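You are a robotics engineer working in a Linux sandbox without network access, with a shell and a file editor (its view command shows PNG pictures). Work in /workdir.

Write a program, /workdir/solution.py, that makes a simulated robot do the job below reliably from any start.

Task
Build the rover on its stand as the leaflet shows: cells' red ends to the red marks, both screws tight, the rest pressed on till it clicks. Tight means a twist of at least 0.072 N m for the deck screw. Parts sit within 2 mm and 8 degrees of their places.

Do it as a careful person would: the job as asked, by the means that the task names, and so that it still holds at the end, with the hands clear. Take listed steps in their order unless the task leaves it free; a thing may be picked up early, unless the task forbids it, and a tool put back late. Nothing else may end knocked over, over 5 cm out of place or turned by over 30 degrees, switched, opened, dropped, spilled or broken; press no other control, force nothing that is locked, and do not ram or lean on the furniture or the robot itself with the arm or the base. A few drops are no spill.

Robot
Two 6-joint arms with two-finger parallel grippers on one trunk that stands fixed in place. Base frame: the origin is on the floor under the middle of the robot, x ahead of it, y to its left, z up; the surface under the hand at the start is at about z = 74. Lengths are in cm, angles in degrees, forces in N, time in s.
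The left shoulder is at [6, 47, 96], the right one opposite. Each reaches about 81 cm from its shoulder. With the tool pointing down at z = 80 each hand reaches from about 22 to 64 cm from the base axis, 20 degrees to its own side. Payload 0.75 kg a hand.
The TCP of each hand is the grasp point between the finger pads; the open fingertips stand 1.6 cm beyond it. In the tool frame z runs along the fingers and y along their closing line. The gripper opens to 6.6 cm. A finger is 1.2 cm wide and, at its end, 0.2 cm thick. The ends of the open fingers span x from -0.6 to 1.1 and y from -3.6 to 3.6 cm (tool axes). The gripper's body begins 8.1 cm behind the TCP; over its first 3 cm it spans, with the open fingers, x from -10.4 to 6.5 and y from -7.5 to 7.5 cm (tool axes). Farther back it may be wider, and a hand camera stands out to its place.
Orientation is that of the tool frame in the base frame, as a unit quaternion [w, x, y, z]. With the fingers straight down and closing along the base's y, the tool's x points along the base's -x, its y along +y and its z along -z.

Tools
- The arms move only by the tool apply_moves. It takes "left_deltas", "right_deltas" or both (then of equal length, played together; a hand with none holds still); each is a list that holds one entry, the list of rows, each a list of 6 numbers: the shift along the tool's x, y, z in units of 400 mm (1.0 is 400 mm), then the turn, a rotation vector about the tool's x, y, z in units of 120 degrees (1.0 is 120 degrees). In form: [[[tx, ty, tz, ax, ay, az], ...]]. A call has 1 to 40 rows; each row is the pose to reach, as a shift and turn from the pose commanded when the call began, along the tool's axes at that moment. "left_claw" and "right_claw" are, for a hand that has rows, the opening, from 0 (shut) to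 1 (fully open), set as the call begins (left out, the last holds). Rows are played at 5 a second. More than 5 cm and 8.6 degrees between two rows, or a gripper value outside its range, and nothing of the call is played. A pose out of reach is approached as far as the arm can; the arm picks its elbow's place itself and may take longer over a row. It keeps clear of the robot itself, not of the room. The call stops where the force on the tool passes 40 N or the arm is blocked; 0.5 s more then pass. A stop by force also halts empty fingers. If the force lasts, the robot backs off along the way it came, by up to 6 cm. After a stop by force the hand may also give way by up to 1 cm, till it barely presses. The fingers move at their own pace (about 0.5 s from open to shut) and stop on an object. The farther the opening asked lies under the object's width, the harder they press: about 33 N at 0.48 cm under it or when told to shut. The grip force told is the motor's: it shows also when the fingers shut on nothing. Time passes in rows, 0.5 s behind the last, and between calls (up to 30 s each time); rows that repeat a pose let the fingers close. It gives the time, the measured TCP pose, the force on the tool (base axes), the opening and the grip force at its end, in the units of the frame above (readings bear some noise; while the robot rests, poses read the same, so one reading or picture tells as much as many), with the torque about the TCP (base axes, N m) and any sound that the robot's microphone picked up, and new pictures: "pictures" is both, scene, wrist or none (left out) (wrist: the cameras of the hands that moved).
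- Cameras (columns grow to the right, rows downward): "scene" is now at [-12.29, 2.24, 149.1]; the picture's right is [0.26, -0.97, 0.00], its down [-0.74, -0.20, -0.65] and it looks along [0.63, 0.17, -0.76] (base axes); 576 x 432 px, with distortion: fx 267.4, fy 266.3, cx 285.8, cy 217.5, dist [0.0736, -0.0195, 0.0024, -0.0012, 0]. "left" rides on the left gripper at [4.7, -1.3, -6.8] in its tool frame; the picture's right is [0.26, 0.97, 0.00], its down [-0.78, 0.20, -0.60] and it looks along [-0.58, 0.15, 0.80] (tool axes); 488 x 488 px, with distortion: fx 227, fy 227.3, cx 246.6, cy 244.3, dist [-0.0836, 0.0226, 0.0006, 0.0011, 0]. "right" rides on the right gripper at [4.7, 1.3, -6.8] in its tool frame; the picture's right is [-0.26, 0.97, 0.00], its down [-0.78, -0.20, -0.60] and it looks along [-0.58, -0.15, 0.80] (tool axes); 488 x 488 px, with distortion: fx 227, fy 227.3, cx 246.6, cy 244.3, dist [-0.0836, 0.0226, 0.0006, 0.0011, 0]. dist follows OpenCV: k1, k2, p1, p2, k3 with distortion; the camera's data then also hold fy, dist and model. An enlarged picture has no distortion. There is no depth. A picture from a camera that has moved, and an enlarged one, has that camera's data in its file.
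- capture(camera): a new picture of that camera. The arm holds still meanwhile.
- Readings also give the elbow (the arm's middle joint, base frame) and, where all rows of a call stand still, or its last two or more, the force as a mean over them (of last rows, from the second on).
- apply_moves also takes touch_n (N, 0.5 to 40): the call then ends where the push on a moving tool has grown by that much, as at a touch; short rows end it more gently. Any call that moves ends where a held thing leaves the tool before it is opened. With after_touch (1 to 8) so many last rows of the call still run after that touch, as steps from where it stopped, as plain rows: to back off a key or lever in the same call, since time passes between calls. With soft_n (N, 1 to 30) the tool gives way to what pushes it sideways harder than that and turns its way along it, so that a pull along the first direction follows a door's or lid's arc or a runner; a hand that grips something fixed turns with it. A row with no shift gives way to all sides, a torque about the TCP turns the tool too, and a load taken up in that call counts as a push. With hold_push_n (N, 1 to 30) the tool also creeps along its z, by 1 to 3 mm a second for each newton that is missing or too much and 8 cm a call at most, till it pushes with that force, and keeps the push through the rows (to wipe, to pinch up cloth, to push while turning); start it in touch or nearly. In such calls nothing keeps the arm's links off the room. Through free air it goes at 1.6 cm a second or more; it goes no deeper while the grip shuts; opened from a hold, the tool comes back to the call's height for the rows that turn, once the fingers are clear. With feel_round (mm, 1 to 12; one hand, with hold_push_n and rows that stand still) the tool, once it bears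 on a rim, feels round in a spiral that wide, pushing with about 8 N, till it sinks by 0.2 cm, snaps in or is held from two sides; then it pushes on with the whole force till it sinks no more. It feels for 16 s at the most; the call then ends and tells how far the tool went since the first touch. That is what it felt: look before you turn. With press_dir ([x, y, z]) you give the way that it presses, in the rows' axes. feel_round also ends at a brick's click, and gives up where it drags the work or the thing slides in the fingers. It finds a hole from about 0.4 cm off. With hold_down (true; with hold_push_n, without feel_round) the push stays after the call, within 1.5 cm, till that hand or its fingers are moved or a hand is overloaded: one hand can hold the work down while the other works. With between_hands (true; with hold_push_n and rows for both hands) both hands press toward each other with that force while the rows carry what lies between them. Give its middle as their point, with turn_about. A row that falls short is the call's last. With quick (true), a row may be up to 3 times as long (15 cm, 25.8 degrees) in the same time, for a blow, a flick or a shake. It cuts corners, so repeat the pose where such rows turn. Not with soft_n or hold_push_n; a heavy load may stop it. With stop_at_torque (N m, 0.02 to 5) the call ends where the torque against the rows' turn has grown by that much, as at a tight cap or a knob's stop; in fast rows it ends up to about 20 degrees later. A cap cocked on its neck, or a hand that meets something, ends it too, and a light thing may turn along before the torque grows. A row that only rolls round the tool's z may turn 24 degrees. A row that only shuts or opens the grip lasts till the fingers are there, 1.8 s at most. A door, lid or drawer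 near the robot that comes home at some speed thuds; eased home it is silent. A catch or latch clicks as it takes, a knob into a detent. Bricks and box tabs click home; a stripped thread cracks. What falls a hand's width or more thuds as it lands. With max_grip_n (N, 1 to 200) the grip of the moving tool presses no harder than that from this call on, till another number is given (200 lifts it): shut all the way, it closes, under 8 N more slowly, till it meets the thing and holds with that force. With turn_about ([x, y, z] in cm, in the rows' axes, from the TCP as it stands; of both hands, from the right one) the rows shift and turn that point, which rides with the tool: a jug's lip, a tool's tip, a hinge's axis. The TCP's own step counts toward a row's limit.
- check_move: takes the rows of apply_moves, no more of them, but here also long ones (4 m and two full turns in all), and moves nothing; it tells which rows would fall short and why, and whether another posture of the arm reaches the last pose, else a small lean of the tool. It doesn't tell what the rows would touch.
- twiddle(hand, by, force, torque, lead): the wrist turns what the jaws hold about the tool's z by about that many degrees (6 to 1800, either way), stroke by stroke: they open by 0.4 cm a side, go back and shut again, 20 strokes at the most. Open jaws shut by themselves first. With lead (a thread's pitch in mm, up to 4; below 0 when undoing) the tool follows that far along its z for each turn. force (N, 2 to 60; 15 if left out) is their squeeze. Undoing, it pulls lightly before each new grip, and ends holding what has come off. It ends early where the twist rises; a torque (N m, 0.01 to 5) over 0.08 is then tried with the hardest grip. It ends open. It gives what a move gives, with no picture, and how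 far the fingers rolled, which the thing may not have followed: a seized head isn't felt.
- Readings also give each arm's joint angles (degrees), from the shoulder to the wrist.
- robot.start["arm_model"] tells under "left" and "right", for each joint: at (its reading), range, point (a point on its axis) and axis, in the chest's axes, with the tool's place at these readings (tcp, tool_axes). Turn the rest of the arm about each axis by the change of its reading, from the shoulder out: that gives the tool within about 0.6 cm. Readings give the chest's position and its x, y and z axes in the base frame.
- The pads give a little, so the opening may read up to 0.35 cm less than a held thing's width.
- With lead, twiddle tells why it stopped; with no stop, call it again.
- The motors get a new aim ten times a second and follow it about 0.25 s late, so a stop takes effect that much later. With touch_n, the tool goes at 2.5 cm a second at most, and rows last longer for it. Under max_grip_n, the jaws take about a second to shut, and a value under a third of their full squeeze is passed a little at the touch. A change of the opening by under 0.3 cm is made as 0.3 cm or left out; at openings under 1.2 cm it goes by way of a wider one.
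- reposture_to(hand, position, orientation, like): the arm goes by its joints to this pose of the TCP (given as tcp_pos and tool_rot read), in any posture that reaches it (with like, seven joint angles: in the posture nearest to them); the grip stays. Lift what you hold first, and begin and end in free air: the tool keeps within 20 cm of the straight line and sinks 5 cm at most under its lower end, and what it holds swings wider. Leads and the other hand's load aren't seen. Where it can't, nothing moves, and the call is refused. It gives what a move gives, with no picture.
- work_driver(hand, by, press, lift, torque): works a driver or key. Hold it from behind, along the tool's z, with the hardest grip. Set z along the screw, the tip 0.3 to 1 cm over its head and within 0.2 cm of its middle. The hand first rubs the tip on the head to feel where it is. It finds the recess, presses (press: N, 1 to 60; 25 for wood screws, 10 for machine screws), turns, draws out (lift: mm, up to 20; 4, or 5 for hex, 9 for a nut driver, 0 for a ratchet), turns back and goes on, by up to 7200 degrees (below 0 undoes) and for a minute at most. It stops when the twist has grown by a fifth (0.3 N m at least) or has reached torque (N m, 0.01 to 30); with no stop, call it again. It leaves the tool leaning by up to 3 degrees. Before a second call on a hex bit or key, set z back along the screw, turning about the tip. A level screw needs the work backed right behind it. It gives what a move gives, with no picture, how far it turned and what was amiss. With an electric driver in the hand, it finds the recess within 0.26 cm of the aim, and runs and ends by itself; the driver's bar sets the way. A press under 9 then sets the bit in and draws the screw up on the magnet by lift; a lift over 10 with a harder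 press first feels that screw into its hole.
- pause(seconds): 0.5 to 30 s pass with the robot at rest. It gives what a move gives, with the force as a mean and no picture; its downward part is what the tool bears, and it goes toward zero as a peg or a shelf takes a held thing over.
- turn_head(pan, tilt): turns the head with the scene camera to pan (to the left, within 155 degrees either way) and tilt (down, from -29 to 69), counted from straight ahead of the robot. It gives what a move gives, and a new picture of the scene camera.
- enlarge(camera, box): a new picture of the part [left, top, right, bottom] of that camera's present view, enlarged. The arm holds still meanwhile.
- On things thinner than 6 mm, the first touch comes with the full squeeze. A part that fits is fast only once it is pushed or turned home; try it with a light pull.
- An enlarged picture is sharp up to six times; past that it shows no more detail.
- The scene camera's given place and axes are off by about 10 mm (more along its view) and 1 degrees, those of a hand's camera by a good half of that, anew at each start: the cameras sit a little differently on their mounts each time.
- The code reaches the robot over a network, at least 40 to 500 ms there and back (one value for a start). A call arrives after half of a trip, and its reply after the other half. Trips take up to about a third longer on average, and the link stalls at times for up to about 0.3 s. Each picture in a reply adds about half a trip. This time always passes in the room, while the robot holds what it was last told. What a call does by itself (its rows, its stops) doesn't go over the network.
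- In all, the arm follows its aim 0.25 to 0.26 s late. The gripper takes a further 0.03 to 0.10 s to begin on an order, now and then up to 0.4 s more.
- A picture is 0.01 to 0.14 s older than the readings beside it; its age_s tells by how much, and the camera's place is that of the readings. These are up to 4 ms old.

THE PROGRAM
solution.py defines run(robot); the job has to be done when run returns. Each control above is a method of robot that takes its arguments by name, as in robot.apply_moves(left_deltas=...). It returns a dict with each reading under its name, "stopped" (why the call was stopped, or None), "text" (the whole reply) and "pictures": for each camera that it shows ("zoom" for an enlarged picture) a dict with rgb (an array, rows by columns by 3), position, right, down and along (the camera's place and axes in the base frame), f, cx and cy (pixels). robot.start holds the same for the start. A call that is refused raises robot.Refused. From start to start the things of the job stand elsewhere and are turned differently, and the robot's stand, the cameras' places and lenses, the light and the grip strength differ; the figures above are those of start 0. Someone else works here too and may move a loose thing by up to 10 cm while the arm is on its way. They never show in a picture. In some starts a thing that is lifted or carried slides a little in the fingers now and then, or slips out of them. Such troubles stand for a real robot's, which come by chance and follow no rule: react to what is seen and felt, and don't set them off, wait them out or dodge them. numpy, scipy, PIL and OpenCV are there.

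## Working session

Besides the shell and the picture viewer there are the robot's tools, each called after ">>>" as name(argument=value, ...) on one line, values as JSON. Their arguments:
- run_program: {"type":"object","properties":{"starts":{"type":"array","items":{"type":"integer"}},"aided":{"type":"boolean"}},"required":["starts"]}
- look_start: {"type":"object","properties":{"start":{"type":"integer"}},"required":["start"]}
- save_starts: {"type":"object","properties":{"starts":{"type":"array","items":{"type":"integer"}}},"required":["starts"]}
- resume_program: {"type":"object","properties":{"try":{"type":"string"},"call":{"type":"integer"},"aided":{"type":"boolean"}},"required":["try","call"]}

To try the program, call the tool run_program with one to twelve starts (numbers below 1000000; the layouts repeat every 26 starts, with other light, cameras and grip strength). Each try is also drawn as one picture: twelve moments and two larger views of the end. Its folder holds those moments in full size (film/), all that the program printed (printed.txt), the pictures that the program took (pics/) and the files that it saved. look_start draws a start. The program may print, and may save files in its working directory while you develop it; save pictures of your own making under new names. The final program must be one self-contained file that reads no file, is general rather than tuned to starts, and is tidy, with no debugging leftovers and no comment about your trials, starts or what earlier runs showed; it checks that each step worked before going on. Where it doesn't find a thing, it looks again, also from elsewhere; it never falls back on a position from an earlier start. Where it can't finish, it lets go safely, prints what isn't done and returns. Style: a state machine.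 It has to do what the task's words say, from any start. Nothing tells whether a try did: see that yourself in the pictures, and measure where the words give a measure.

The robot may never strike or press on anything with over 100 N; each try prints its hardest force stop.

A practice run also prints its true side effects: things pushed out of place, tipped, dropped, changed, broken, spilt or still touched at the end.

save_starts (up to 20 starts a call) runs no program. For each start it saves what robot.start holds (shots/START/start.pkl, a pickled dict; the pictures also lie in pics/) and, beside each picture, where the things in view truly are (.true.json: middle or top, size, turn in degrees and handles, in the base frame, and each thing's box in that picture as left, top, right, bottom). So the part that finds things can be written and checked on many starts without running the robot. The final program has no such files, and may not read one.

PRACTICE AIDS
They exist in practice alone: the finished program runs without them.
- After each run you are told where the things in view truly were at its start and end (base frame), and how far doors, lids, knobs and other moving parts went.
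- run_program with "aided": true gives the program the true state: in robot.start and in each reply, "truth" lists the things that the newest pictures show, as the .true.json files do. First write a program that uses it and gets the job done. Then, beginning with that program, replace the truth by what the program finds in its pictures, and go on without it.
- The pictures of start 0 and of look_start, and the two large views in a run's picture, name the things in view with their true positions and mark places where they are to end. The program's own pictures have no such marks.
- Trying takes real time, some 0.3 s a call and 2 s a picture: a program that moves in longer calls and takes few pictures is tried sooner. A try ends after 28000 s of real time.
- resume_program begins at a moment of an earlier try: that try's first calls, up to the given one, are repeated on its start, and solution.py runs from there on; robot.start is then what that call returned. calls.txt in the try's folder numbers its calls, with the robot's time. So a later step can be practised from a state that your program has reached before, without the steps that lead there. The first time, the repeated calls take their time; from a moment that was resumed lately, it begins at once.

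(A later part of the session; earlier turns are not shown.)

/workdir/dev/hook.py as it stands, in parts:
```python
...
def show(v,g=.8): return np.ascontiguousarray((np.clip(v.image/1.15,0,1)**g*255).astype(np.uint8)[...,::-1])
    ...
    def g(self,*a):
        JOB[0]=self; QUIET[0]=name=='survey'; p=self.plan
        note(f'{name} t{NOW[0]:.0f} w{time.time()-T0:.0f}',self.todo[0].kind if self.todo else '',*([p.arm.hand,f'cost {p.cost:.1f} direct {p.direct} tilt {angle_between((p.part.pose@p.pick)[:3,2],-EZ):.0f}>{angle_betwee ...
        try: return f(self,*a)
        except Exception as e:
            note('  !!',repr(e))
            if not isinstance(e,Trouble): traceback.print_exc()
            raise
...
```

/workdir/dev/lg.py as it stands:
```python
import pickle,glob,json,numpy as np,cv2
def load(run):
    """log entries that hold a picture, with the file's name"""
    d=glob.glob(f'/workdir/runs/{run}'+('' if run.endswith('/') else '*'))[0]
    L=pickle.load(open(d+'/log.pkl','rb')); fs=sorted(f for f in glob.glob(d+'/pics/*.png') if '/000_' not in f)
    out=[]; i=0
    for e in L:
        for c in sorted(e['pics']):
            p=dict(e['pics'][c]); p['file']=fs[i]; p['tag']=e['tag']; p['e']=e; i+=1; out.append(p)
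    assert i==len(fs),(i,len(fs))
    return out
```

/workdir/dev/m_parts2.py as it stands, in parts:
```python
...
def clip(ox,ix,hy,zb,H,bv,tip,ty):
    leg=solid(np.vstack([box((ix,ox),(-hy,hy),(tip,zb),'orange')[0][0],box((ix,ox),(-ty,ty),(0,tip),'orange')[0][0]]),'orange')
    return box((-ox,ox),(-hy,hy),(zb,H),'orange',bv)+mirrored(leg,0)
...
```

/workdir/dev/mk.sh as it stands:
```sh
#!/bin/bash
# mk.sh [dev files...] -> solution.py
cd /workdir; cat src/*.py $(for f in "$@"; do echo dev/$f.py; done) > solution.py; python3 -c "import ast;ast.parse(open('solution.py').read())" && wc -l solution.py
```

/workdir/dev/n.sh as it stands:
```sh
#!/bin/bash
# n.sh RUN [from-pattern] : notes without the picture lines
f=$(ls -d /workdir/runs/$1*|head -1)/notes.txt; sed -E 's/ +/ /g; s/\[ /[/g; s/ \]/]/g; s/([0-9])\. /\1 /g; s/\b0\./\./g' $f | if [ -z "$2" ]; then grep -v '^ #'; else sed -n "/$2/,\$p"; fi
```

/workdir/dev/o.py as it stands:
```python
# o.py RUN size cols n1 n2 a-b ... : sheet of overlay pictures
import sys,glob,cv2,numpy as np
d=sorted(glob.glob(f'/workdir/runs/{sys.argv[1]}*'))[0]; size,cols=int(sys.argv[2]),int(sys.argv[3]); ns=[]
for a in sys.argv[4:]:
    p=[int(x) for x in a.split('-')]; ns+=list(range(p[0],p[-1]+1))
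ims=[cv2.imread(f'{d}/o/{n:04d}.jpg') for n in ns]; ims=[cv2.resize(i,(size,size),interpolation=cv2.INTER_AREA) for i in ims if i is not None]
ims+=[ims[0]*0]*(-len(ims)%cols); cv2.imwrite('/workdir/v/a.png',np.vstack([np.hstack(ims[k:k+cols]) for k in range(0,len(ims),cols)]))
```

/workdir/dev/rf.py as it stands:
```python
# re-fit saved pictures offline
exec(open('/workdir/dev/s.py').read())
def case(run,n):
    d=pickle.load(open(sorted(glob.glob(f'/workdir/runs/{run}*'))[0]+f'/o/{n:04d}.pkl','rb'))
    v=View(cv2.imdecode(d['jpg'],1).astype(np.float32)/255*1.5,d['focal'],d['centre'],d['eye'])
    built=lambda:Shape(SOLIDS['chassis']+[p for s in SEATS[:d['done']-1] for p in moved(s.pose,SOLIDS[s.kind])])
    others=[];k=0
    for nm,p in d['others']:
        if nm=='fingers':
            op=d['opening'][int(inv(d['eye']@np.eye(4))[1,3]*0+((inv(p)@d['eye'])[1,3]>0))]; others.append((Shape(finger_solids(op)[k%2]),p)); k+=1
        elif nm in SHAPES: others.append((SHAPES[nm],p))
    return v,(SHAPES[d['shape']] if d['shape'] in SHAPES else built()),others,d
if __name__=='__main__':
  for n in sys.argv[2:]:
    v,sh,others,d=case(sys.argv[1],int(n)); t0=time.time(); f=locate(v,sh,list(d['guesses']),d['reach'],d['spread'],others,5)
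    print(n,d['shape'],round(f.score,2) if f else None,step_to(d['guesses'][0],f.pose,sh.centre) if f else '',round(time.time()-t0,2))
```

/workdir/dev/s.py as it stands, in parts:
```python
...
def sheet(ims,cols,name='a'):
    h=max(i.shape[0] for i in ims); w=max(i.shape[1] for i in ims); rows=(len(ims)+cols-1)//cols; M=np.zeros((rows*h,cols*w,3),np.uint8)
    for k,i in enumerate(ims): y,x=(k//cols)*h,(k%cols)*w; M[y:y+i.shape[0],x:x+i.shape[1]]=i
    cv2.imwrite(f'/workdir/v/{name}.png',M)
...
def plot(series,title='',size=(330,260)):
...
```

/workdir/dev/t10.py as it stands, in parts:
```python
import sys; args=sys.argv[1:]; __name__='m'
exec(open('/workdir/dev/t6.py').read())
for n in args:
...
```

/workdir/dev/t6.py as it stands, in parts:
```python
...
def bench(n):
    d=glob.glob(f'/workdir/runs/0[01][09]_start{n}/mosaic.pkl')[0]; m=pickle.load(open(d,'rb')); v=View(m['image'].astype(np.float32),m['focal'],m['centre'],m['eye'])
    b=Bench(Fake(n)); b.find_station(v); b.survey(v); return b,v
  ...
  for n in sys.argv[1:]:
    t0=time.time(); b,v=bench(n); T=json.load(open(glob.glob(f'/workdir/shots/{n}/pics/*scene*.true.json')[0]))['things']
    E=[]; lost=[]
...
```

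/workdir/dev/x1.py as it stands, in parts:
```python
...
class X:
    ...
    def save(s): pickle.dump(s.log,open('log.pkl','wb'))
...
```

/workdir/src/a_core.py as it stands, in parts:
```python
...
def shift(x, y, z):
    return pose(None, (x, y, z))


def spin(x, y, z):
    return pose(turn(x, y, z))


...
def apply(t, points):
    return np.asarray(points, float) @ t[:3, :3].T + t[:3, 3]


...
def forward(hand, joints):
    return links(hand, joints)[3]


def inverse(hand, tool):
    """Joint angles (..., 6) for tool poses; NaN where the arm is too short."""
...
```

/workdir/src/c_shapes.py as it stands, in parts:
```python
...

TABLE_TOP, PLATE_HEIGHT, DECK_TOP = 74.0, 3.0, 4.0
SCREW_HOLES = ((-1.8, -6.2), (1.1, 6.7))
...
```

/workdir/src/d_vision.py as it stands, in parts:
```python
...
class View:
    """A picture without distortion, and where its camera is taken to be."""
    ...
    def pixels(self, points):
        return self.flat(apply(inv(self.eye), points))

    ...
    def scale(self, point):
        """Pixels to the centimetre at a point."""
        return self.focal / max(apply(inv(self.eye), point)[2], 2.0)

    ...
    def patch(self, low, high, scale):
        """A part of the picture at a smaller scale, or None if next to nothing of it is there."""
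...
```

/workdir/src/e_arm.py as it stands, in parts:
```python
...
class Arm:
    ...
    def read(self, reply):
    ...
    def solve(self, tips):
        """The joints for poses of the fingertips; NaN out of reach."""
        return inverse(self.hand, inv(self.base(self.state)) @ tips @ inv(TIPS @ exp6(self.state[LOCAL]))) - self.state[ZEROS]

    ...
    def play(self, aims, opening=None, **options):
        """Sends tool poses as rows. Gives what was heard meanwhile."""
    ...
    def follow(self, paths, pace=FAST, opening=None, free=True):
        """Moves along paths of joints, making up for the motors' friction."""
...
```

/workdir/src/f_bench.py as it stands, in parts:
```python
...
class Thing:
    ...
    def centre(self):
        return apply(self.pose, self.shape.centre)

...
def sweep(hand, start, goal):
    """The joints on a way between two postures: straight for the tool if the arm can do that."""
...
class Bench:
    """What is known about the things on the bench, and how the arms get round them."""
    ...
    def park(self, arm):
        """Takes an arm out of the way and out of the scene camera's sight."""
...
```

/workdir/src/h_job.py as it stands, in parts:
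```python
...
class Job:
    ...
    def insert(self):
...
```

View /workdir/v/b.png

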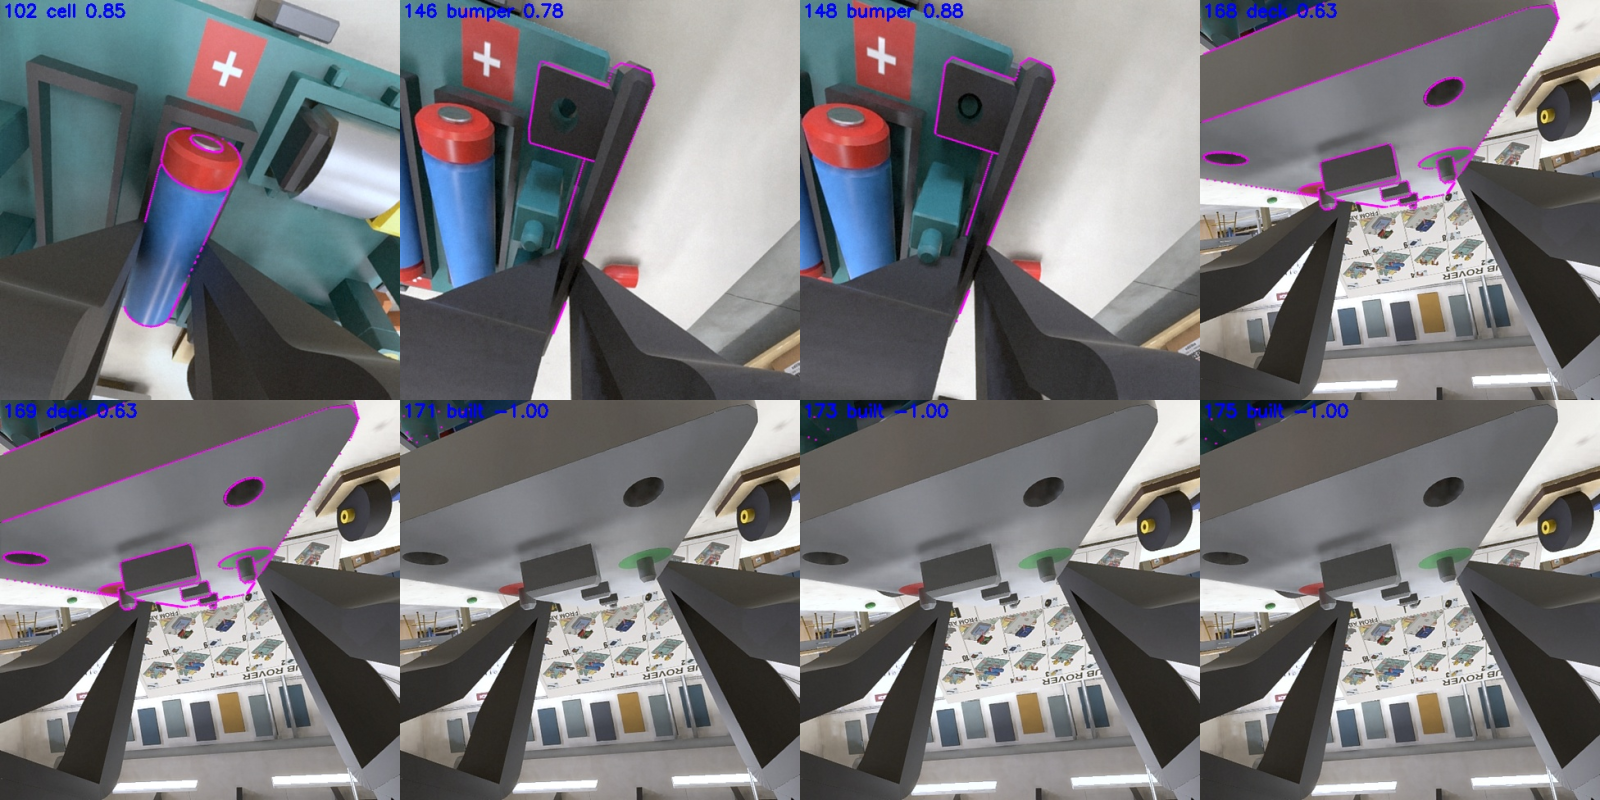

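View /workdir/v/c.png

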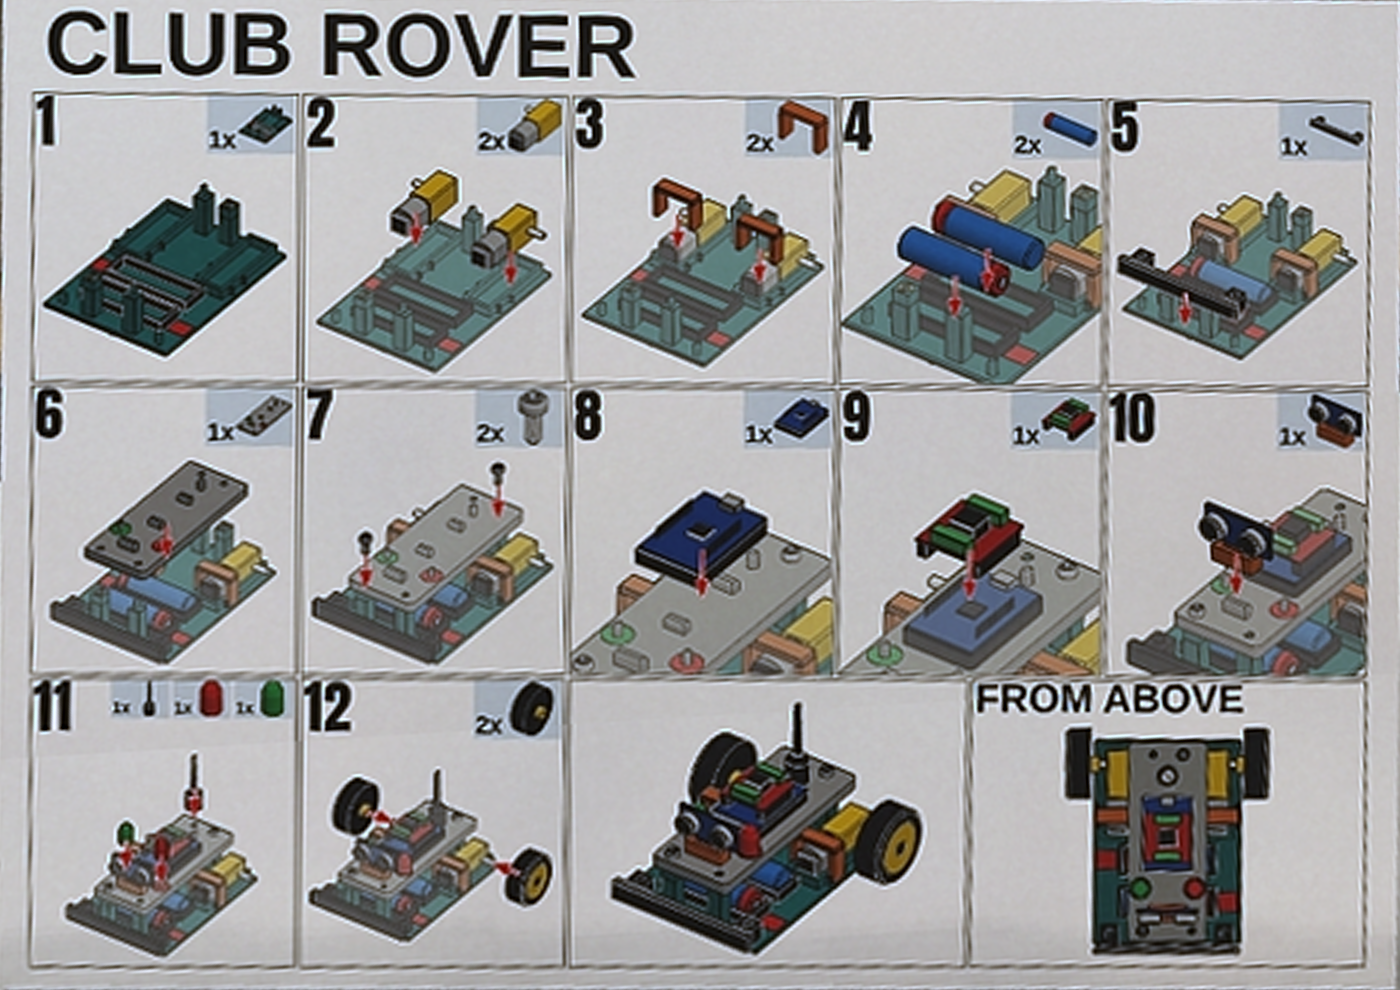

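```bash
cd /workdir && sed -i 's/TABLE_TOP, PLATE_HEIGHT, DECK_TOP = 74.0, 3.0, 4.0/TABLE_TOP, PLATE_HEIGHT, DECK_TOP = 74.0, 2.8, 4.0/' src/c_shapes.py && cat > dev/e8.py <<'E'
def run(robot):
    b=Bench(robot); a=b.arms[1]; out=[]
    for x in b.arms: b.park(x)
    for T in (shift(47,-8,100)@spin(0,0,30)@spin(0,150,0),shift(38,-15,100)@spin(0,0,-60)@spin(0,175,0)):
        q=a.solve(T); a.follow([sweep('right',a.joints,q)]); base=inverse('right',a.aim); rec=[]
        amp=np.array([.3,1.3,.6,.4,.4,.4])
        seq=[amp*2]+[amp*2+.06*k for k in range(1,13)]+[amp*2+.72]*2+[-amp*2]+[-amp*2-.06*k for k in range(1,13)]+[-amp*2-.72]*2+[-amp*2-.72+amp*k/4 for k in range(1,15)]
        for d in seq:
            a.play(forward('right',np.array([base+d]*2))); rec.append(np.r_[base+d,a.joints,NOW[0]])
        out.append(rec)
    np.save('rec.npy',out)
E
dev/mk.sh hook e8
```

```text
1936 solution.py
```

>>> run_program(starts=[1])

```text
start 1: the program ran to its end; ended at 106 s after 94 calls; force stops 0; side effects: none; picture: runs/016_start1/film.png
truly, at the start (base frame, cm): gear motor middle [42.9, 7.2, 75.1], turned 180.0 degrees; gear motor middle [42.9, -19.2, 75.1], turned 180.0 degrees; battery cell middle [49.7, 15.2, 74.9], turned 76.0 degrees; battery cell middle [38.5, 2.5, 74.9], turned -10.0 degrees; rover deck middle [40.0, -30.5, 75.7], turned -86.0 degrees; motor clip middle [39.2, 24.5, 74.6], turned 27.0 degrees; motor clip middle [65.1, -34.2, 74.6], turned -132.0 degrees; front bumper middle [59.1, 13.8, 74.8], turned -174.0 degrees; deck screw middle [38.0, -17.8, 74.3], turned -51.0 degrees; deck screw middle [58.1, -10.5, 74.3], turned 23.0 degrees; rover controller middle [43.4, 32.3, 74.8], turned -165.0 degrees; motor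 shield middle [62.4, 21.8, 74.9], turned -99.0 degrees; sonar sensor middle [60.2, 30.2, 74.7], turned 34.0 degrees; lamp dome middle [49.6, -22.3, 74.6], turned 150.0 degrees; lamp dome middle [60.9, -4.4, 74.6], turned 162.0 degrees; rover antenna middle [45.3, 2.5, 74.6], turned 33.0 degrees
truly, at the end (base frame, cm): gear motor middle [42.9, 7.2, 75.1], turned 180.0 degrees; gear motor middle [42.9, -19.2, 75.1], turned 180.0 degrees; battery cell middle [49.7, 15.2, 74.9], turned 76.0 degrees; battery cell middle [38.5, 2.5, 74.9], turned -10.0 degrees; rover deck middle [40.0, -30.5, 75.7], turned -86.0 degrees; motor clip middle [39.2, 24.5, 74.6], turned 27.0 degrees; motor clip middle [65.1, -34.2, 74.6], turned -132.0 degrees; front bumper middle [59.1, 13.8, 74.8], turned -174.0 degrees; deck screw middle [38.0, -17.8, 74.3], turned -51.0 degrees; deck screw middle [58.1, -10.5, 74.3], turned 23.0 degrees; rover controller middle [43.4, 32.3, 74.8], turned -165.0 degrees; motor shield middle [62.4, 21.8, 74.9], turned -99.0 degrees; sonar sensor middle [60.2, 30.2, 74.7], turned 34.0 degrees; lamp dome middle [49.6, -22.3, 74.6], turned 150.0 degrees; lamp dome middle [60.9, -4.4, 74.6], turned 162.0 degrees; rover antenna middle [45.3, 2.5, 74.6], turned 33.0 degrees
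```

```bash
cd /workdir && python3 - <<'E'
exec(open('/workdir/dev/s.py').read())
R=np.load(glob.glob('runs/016*/rec.npy')[0]); ims=[]
for r in R:
    for j in range(6): ims.append(plot([(np.arange(len(r)),r[:,j]-r[0,j]),(np.arange(len(r)),r[:,6+j]-r[0,j])],f'J{j+1}',(400,260)))
sheet(ims,4)
for r in R: print(((r[:15,:6]-r[:15,6:12])*100).round().astype(int).T)
E
```

```text
[[ 15  11  17   7   5   8  14  17  23   9  15   3  11  10   9]
 [-21 -29 -24 -43 -38 -34 -29 -28 -22 -41 -36 -31 -43 -44 -45]
 [-17 -26 -28 -27 -21 -17 -14 -37 -38 -30 -25 -22 -15 -16 -17]
 [ 13  17   4  12  20   3  10  -6  -8   6  11  20  -4  -5  -4]
 [ 27  17  28  -3   2   6  12  16  25 -36 -31 -18 -20 -20 -21]
 [ 16  11  18  13   0   7  11  17  24  19  23   1   9   9   7]]
[[  9  14   3   9  14  19  16  12  18  12  13  19  12  12  11]
 [-18 -11  -4   0 -20 -14 -20 -16  -9 -31 -26 -19 -24 -25 -27]
 [ -2  -4 -18 -15 -14 -10  -4   1  -1   4   7 -21 -19 -20 -19]
 [  9  15  23  27   5  10  16  22  26   3   3   8  13  13  12]
 [ 17  23  27  33  10  15  13  20  26   2   5  16  -2  -2  -9]
 [ 29  35  24  30  36  41  45  41  47  43  51  56  55  54  54]]
```

View /workdir/v/a.png

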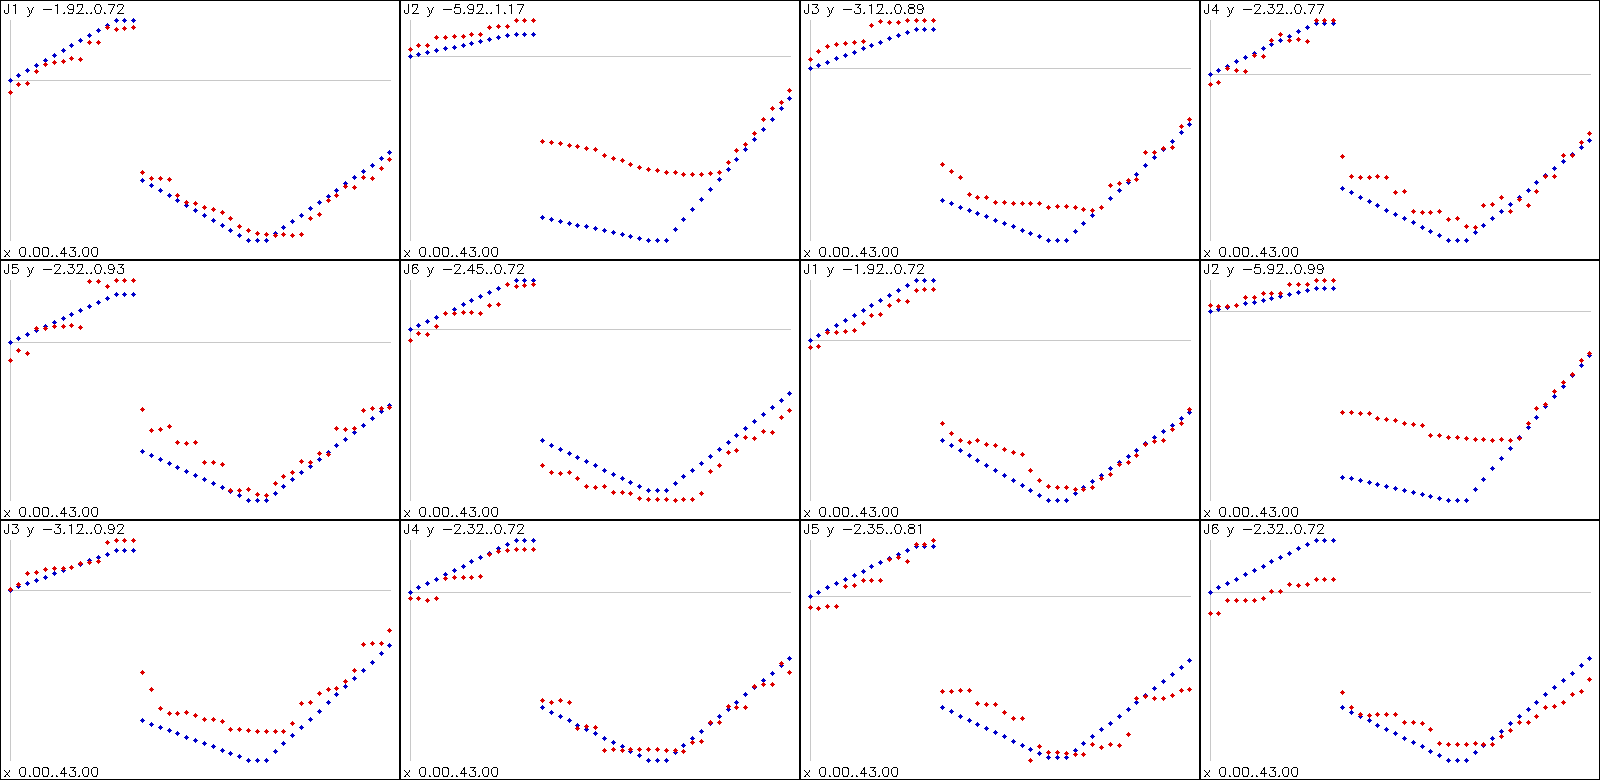

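```bash
cd /workdir && cat > dev/e8.py <<'E'
def run(robot):
    b=Bench(robot); a=b.arms[1]; out={}
    for x in b.arms: b.park(x)
    def repo(j):
        aim=forward('right',j); x,y,z,w=Rotation.from_matrix(aim[:3,:3]).as_quat().tolist()
        a.read(robot.reposture_to(hand='right',position=aim[:3,3].tolist(),orientation=[w,x,y,z],like=np.insert(j,2,0).tolist())); a.aim=aim
    T=shift(47,-8,100)@spin(0,0,30)@spin(0,150,0)
    q=a.solve(T); a.follow([sweep('right',a.joints,q)]); base=inverse('right',a.aim); amp=np.array([.3,1.3,.6,.4,.4,.4])
    rec=[]
    for d in [amp*2]+[amp*2+.06*k for k in range(1,15)]: repo(base+d); rec.append(base+d-a.joints)
    print('repo lag',(np.array(rec).T*100).round().astype(int))
    for name in ('repo','1row','6rows','6rows+4hold','20rows'):
        rec=[]; t0=NOW[0]
        for k in range(9):
            lo=base-amp*4; 
            if name=='repo': repo(lo); repo(base)
            else:
                a.play(forward('right',np.array([lo]*2))); n={'1row':1,'20rows':20}.get(name,6)
                a.play(forward('right',np.vstack([np.linspace(lo,base,n+1)[1:]]+[base]*(4 if 'hold' in name else 0))))
            rec.append(base-a.joints)
        print(name,np.mean(rec,0),np.std(rec,0),round((NOW[0]-t0)/9,1)); print('   J5',np.array(rec)[:,4],'J6',np.array(rec)[:,5])
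E
dev/mk.sh hook e8
```

```text
1946 solution.py
```

>>> run_program(starts=[1])

```text
start 1: the program ran to its end; ended at 174 s after 110 calls; force stops 0; side effects: none; picture: runs/017_start1/film.png
truly, at the start (base frame, cm): gear motor middle [42.9, 7.2, 75.1], turned 180.0 degrees; gear motor middle [42.9, -19.2, 75.1], turned 180.0 degrees; battery cell middle [49.7, 15.2, 74.9], turned 76.0 degrees; battery cell middle [38.5, 2.5, 74.9], turned -10.0 degrees; rover deck middle [40.0, -30.5, 75.7], turned -86.0 degrees; motor clip middle [39.2, 24.5, 74.6], turned 27.0 degrees; motor clip middle [65.1, -34.2, 74.6], turned -132.0 degrees; front bumper middle [59.1, 13.8, 74.8], turned -174.0 degrees; deck screw middle [38.0, -17.8, 74.3], turned -51.0 degrees; deck screw middle [58.1, -10.5, 74.3], turned 23.0 degrees; rover controller middle [43.4, 32.3, 74.8], turned -165.0 degrees; motor shield middle [62.4, 21.8, 74.9], turned -99.0 degrees; sonar sensor middle [60.2, 30.2, 74.7], turned 34.0 degrees; lamp dome middle [49.6, -22.3, 74.6], turned 150.0 degrees; lamp dome middle [60.9, -4.4, 74.6], turned 162.0 degrees; rover antenna middle [45.3, 2.5, 74.6], turned 33.0 degrees
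truly, at the end (base frame, cm): gear motor middle [42.9, 7.2, 75.1], turned 180.0 degrees; gear motor middle [42.9, -19.2, 75.1], turned 180.0 degrees; battery cell middle [49.7, 15.2, 74.9], turned 76.0 degrees; battery cell middle [38.5, 2.5, 74.9], turned -10.0 degrees; rover deck middle [40.0, -30.5, 75.7], turned -86.0 degrees; motor clip middle [39.2, 24.5, 74.6], turned 27.0 degrees; motor clip middle [65.1, -34.2, 74.6], turned -132.0 degrees; front bumper middle [59.1, 13.8, 74.8], turned -174.0 degrees; deck screw middle [58.1, -10.5, 74.3], turned 23.0 degrees; rover controller middle [43.4, 32.3, 74.8], turned -165.0 degrees; motor shield middle [62.4, 21.8, 74.9], turned -99.0 degrees; sonar sensor middle [60.2, 30.2, 74.7], turned 34.0 degrees; lamp dome middle [60.9, -4.4, 74.6], turned 162.0 degrees; rover antenna middle [45.3, 2.5, 74.6], turned 33.0 degrees; rover wheel middle [56.6, 6.7, 77.0], turned 180.0 degrees; rover wheel middle [56.8, -18.7, 77.0], turned 180.0 degrees
repo lag [[  8  13  20  14  18  21  15  13  16  21  10  13   4   9  12]
 [-16 -59 -51 -45 -48 -43 -38 -32 -40 -35 -30 -43 -40 -35 -41]
 [ -8   0  -2 -10 -11  -5 -30 -28 -25 -20 -24 -26 -23 -18 -14]
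 [ 33  -1   3  11  -5  -6  -1   8  -8 -11  -3   9  14  21  -3]
 [ 37 -25 -20 -15 -17 -22  -6   6   6  13  19 -25 -19 -13 -11]
 [ -5   2   6  14   8  14  11  -1   2  10  -4   1  -4  -6  -2]]
repo [ 0.15 -0.24  0.06  0.11  0.1   0.1 ] [0.04 0.07 0.15 0.13 0.12 0.19] 1.8
   J5 [ 0.07  0.07  0.11  0.27  0.2  -0.1   0.15  0.2  -0.1 ] J6 [-0.05  0.36  0.06  0.06 -0.04  0.53 -0.04  0.03 -0.03]
1row [ 0.22 -0.21 -0.09  0.05  0.24  0.28] [0.1  0.19 0.24 0.17 0.16 0.31] 2.2
   J5 [ 0.08  0.26 -0.02  0.19  0.49  0.48  0.36  0.16  0.18] J6 [-0.16 -0.04 -0.14  0.14  0.66  0.46  0.55  0.47  0.55]
6rows [ 0.29 -0.46  0.17 -0.11  0.06  0.47] [0.06 0.06 0.15 0.15 0.2  0.22] 3.0
   J5 [ 0.2  -0.2   0.06  0.28 -0.14 -0.11  0.17 -0.11  0.37] J6 [0.36 0.56 0.64 0.76 0.16 0.07 0.55 0.65 0.45]
6rows+4hold [ 0.42 -0.53  0.14 -0.21  0.12  0.75] [0.06 0.1  0.17 0.11 0.13 0.13] 3.8
   J5 [ 0.17  0.19 -0.04  0.16  0.38 -0.02  0.07 -0.02  0.18] J6 [0.76 0.67 0.85 0.65 0.85 0.86 0.83 0.85 0.45]
20rows [ 0.47 -0.64  0.34 -0.26  0.15  0.68] [0.07 0.07 0.11 0.08 0.1  0.16] 5.8
   J5 [0.08 0.28 0.3  0.18 0.09 0.05 0.09 0.06 0.27] J6 [0.35 0.64 0.94 0.67 0.75 0.55 0.73 0.66 0.83]
```

```bash
cd /workdir && for r in 014_start1 015_start1 015_start2; do echo $r; dev/n.sh $r calib | grep '#.*screw' | cut -c1-90; done; python3 dev/o.py 015_start1 260 6 $(dev/n.sh 015_start1 calib | grep '#.*screw' | sed -E 's/ #([0-9]+).*/\1/'); cp v/a.png v/b.png;  python3 dev/o.py 015_start2 260 6 $(dev/n.sh 015_start2 calib | grep '#.*screw' | sed -E 's/ #([0-9]+).*/\1/'); python3 -c "
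import cv2,numpy as np
cv2.imwrite('v/a.png',np.vstack([cv2.imread('v/a.png'),cv2.imread('v/b.png')]))"
```

```text
014_start1
 #14 screw -1.00 sh0.00 [0 0 0 0 0 .] n49 r2.5 .1s
 #17 screw .19 sh1.00 [.09 -.02 -.04 -.05 -.33 -152.67] n49 r2.5 .2s
 #34 screw .28 sh1.00 [-.06 2.57 .11 .04 -.89 159.61] n49 r2.5 .2s
 #36 screw .29 sh1.00 [.12 2.76 -.05 .15 -.3 159.71] n49 r2.5 .2s
015_start1
 #15 screw .36 sh1.00 [-.91 .26 .4 -.79 .3 7.26] n49 r2.5 .2s
 #22 screw .31 sh1.00 [.09 -2.46 .05 -.19 -.44 -156.92] n49 r2.5 .2s
 #35 screw .29 sh0.60 [1.33 -.41 -.3 -.52 -1.17 90.37] n49 r2.5 .1s
 #37 screw .28 sh1.00 [.11 2.82 .01 .02 -.05 158.84] n49 r2.5 .1s
015_start2
 #14 screw .37 sh0.63 [-2.48 -.41 .16 -.2 -.56 -33.72] n49 r2.5 .2s
 #15 screw .44 sh1.00 [-2.65 .22 1.45 -.38 -2.93 172.63] n49 r2.5 .2s
 #37 screw .51 sh1.00 [.65 -.08 -.77 .99 .97 3.91] n49 r2.5 .2s
 #192 screw -1.00 sh0.00 [0 0 0 0 0 .] n1 r0.8 .0s
 #193 screw -1.00 sh0.00 [0 0 0 0 0 .] n1 r0.8 .0s
```

View /workdir/v/a.png

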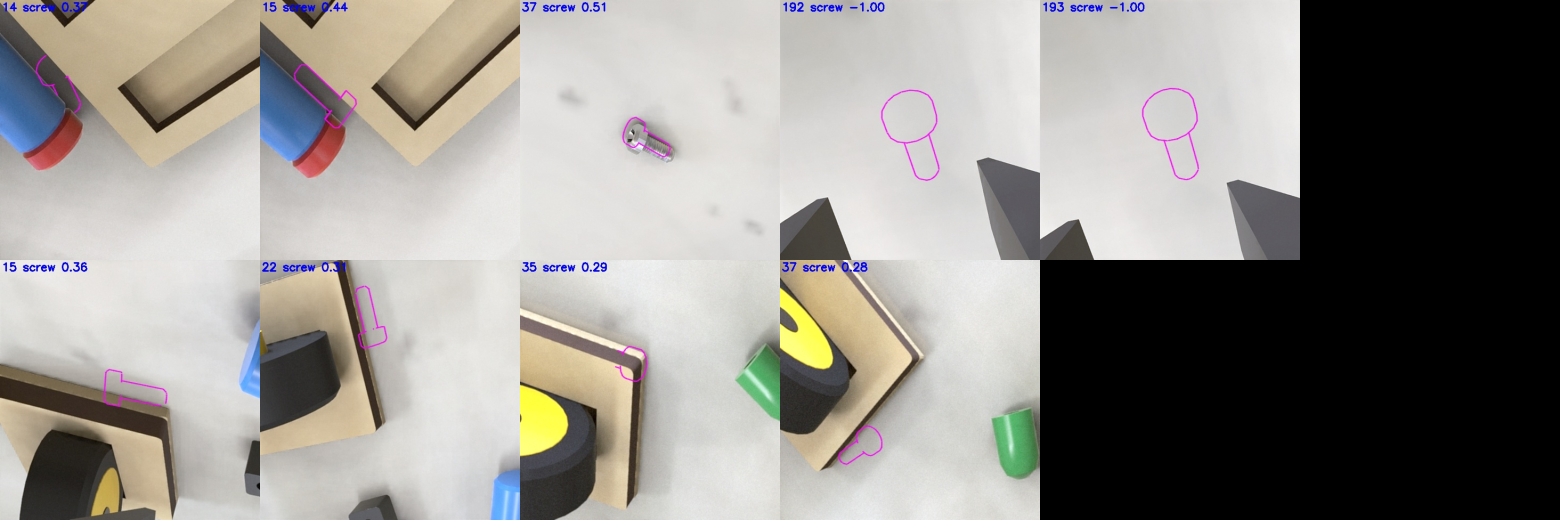

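```bash
cd /workdir && cat > dev/t11.py <<'E'
__name__='m'; exec(open('/workdir/dev/rf.py').read()); exec(open('/workdir/dev/t6.py').read())
ims=[]
def variants(p,sc):
    k=cv2.getStructuringElement(cv2.MORPH_ELLIPSE,(int(sc*.22)|1,)*2); g=cv2.GaussianBlur(p.image,(0,0),.6)
    o=cv2.morphologyEx(g,cv2.MORPH_OPEN,k); v=g.mean(2); bg=cv2.medianBlur(np.uint8(v*160),int(sc*1.6)|1)/160.; d=np.float32(abs(v-bg)); d=cv2.morphologyEx(d,cv2.MORPH_CLOSE,k)
    return [cv2.resize(show(View(i,1,(0,0),None)),(190,190),interpolation=cv2.INTER_CUBIC) for i in (p.image,o,np.dstack([1-np.clip(d*4,0,.7)]*3))]
for r,n in (('013',30),('013',37),('015_start2',37)):
    v,sh,o,d=case(r,n); c=apply(d['pose'],sh.centre); sc=v.scale(c); u=v.pixels(c); ims.append(variants(v.patch(u-1.5*sc,u+1.5*sc,1.),sc))
for n in (1,2,3,5):
    b,v=bench(n); T=json.load(open(glob.glob(f'/workdir/shots/{n}/pics/*scene*.true.json')[0]))['things']
    off=np.median([min([x.centre-t['centre'] for x in b.loose],key=norm) for t in T],0)
    print(n,[x.centre[:2] for x in b.loose if x.kind=='screw'],[(t['centre']+off)[:2] for t in T if 'screw' in t['name']])
    for t in T:
        if 'screw' in t['name']: c=t['centre']+off; sc=v.scale(c); u=v.pixels(c); ims.append(variants(v.patch(u-2*sc,u+2*sc,1.),sc))
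ims=ims[:8]; sheet([i[k] for k in range(3) for i in ims],len(ims))
E
python3 dev/t11.py
```

```text
1 [array([52.71,  7.89]), array([ 37.52, -18.02])] [array([ 37.71, -18.17]), array([ 57.81, -10.87])]
2 [array([ 34.34, -33.98]), array([ 56.89, -14.28])] [array([ 33.89, -33.9 ])]
3 [array([ 36.62, -34.27]), array([ 32.88, -22.67])] [array([ 37.4 , -34.34]), array([ 33.2 , -22.84])]
5 [array([ 29.12, -52.1 ]), array([ 44.51, -35.61])] [array([ 44.62, -35.72]), array([ 28.82, -51.92])]
```

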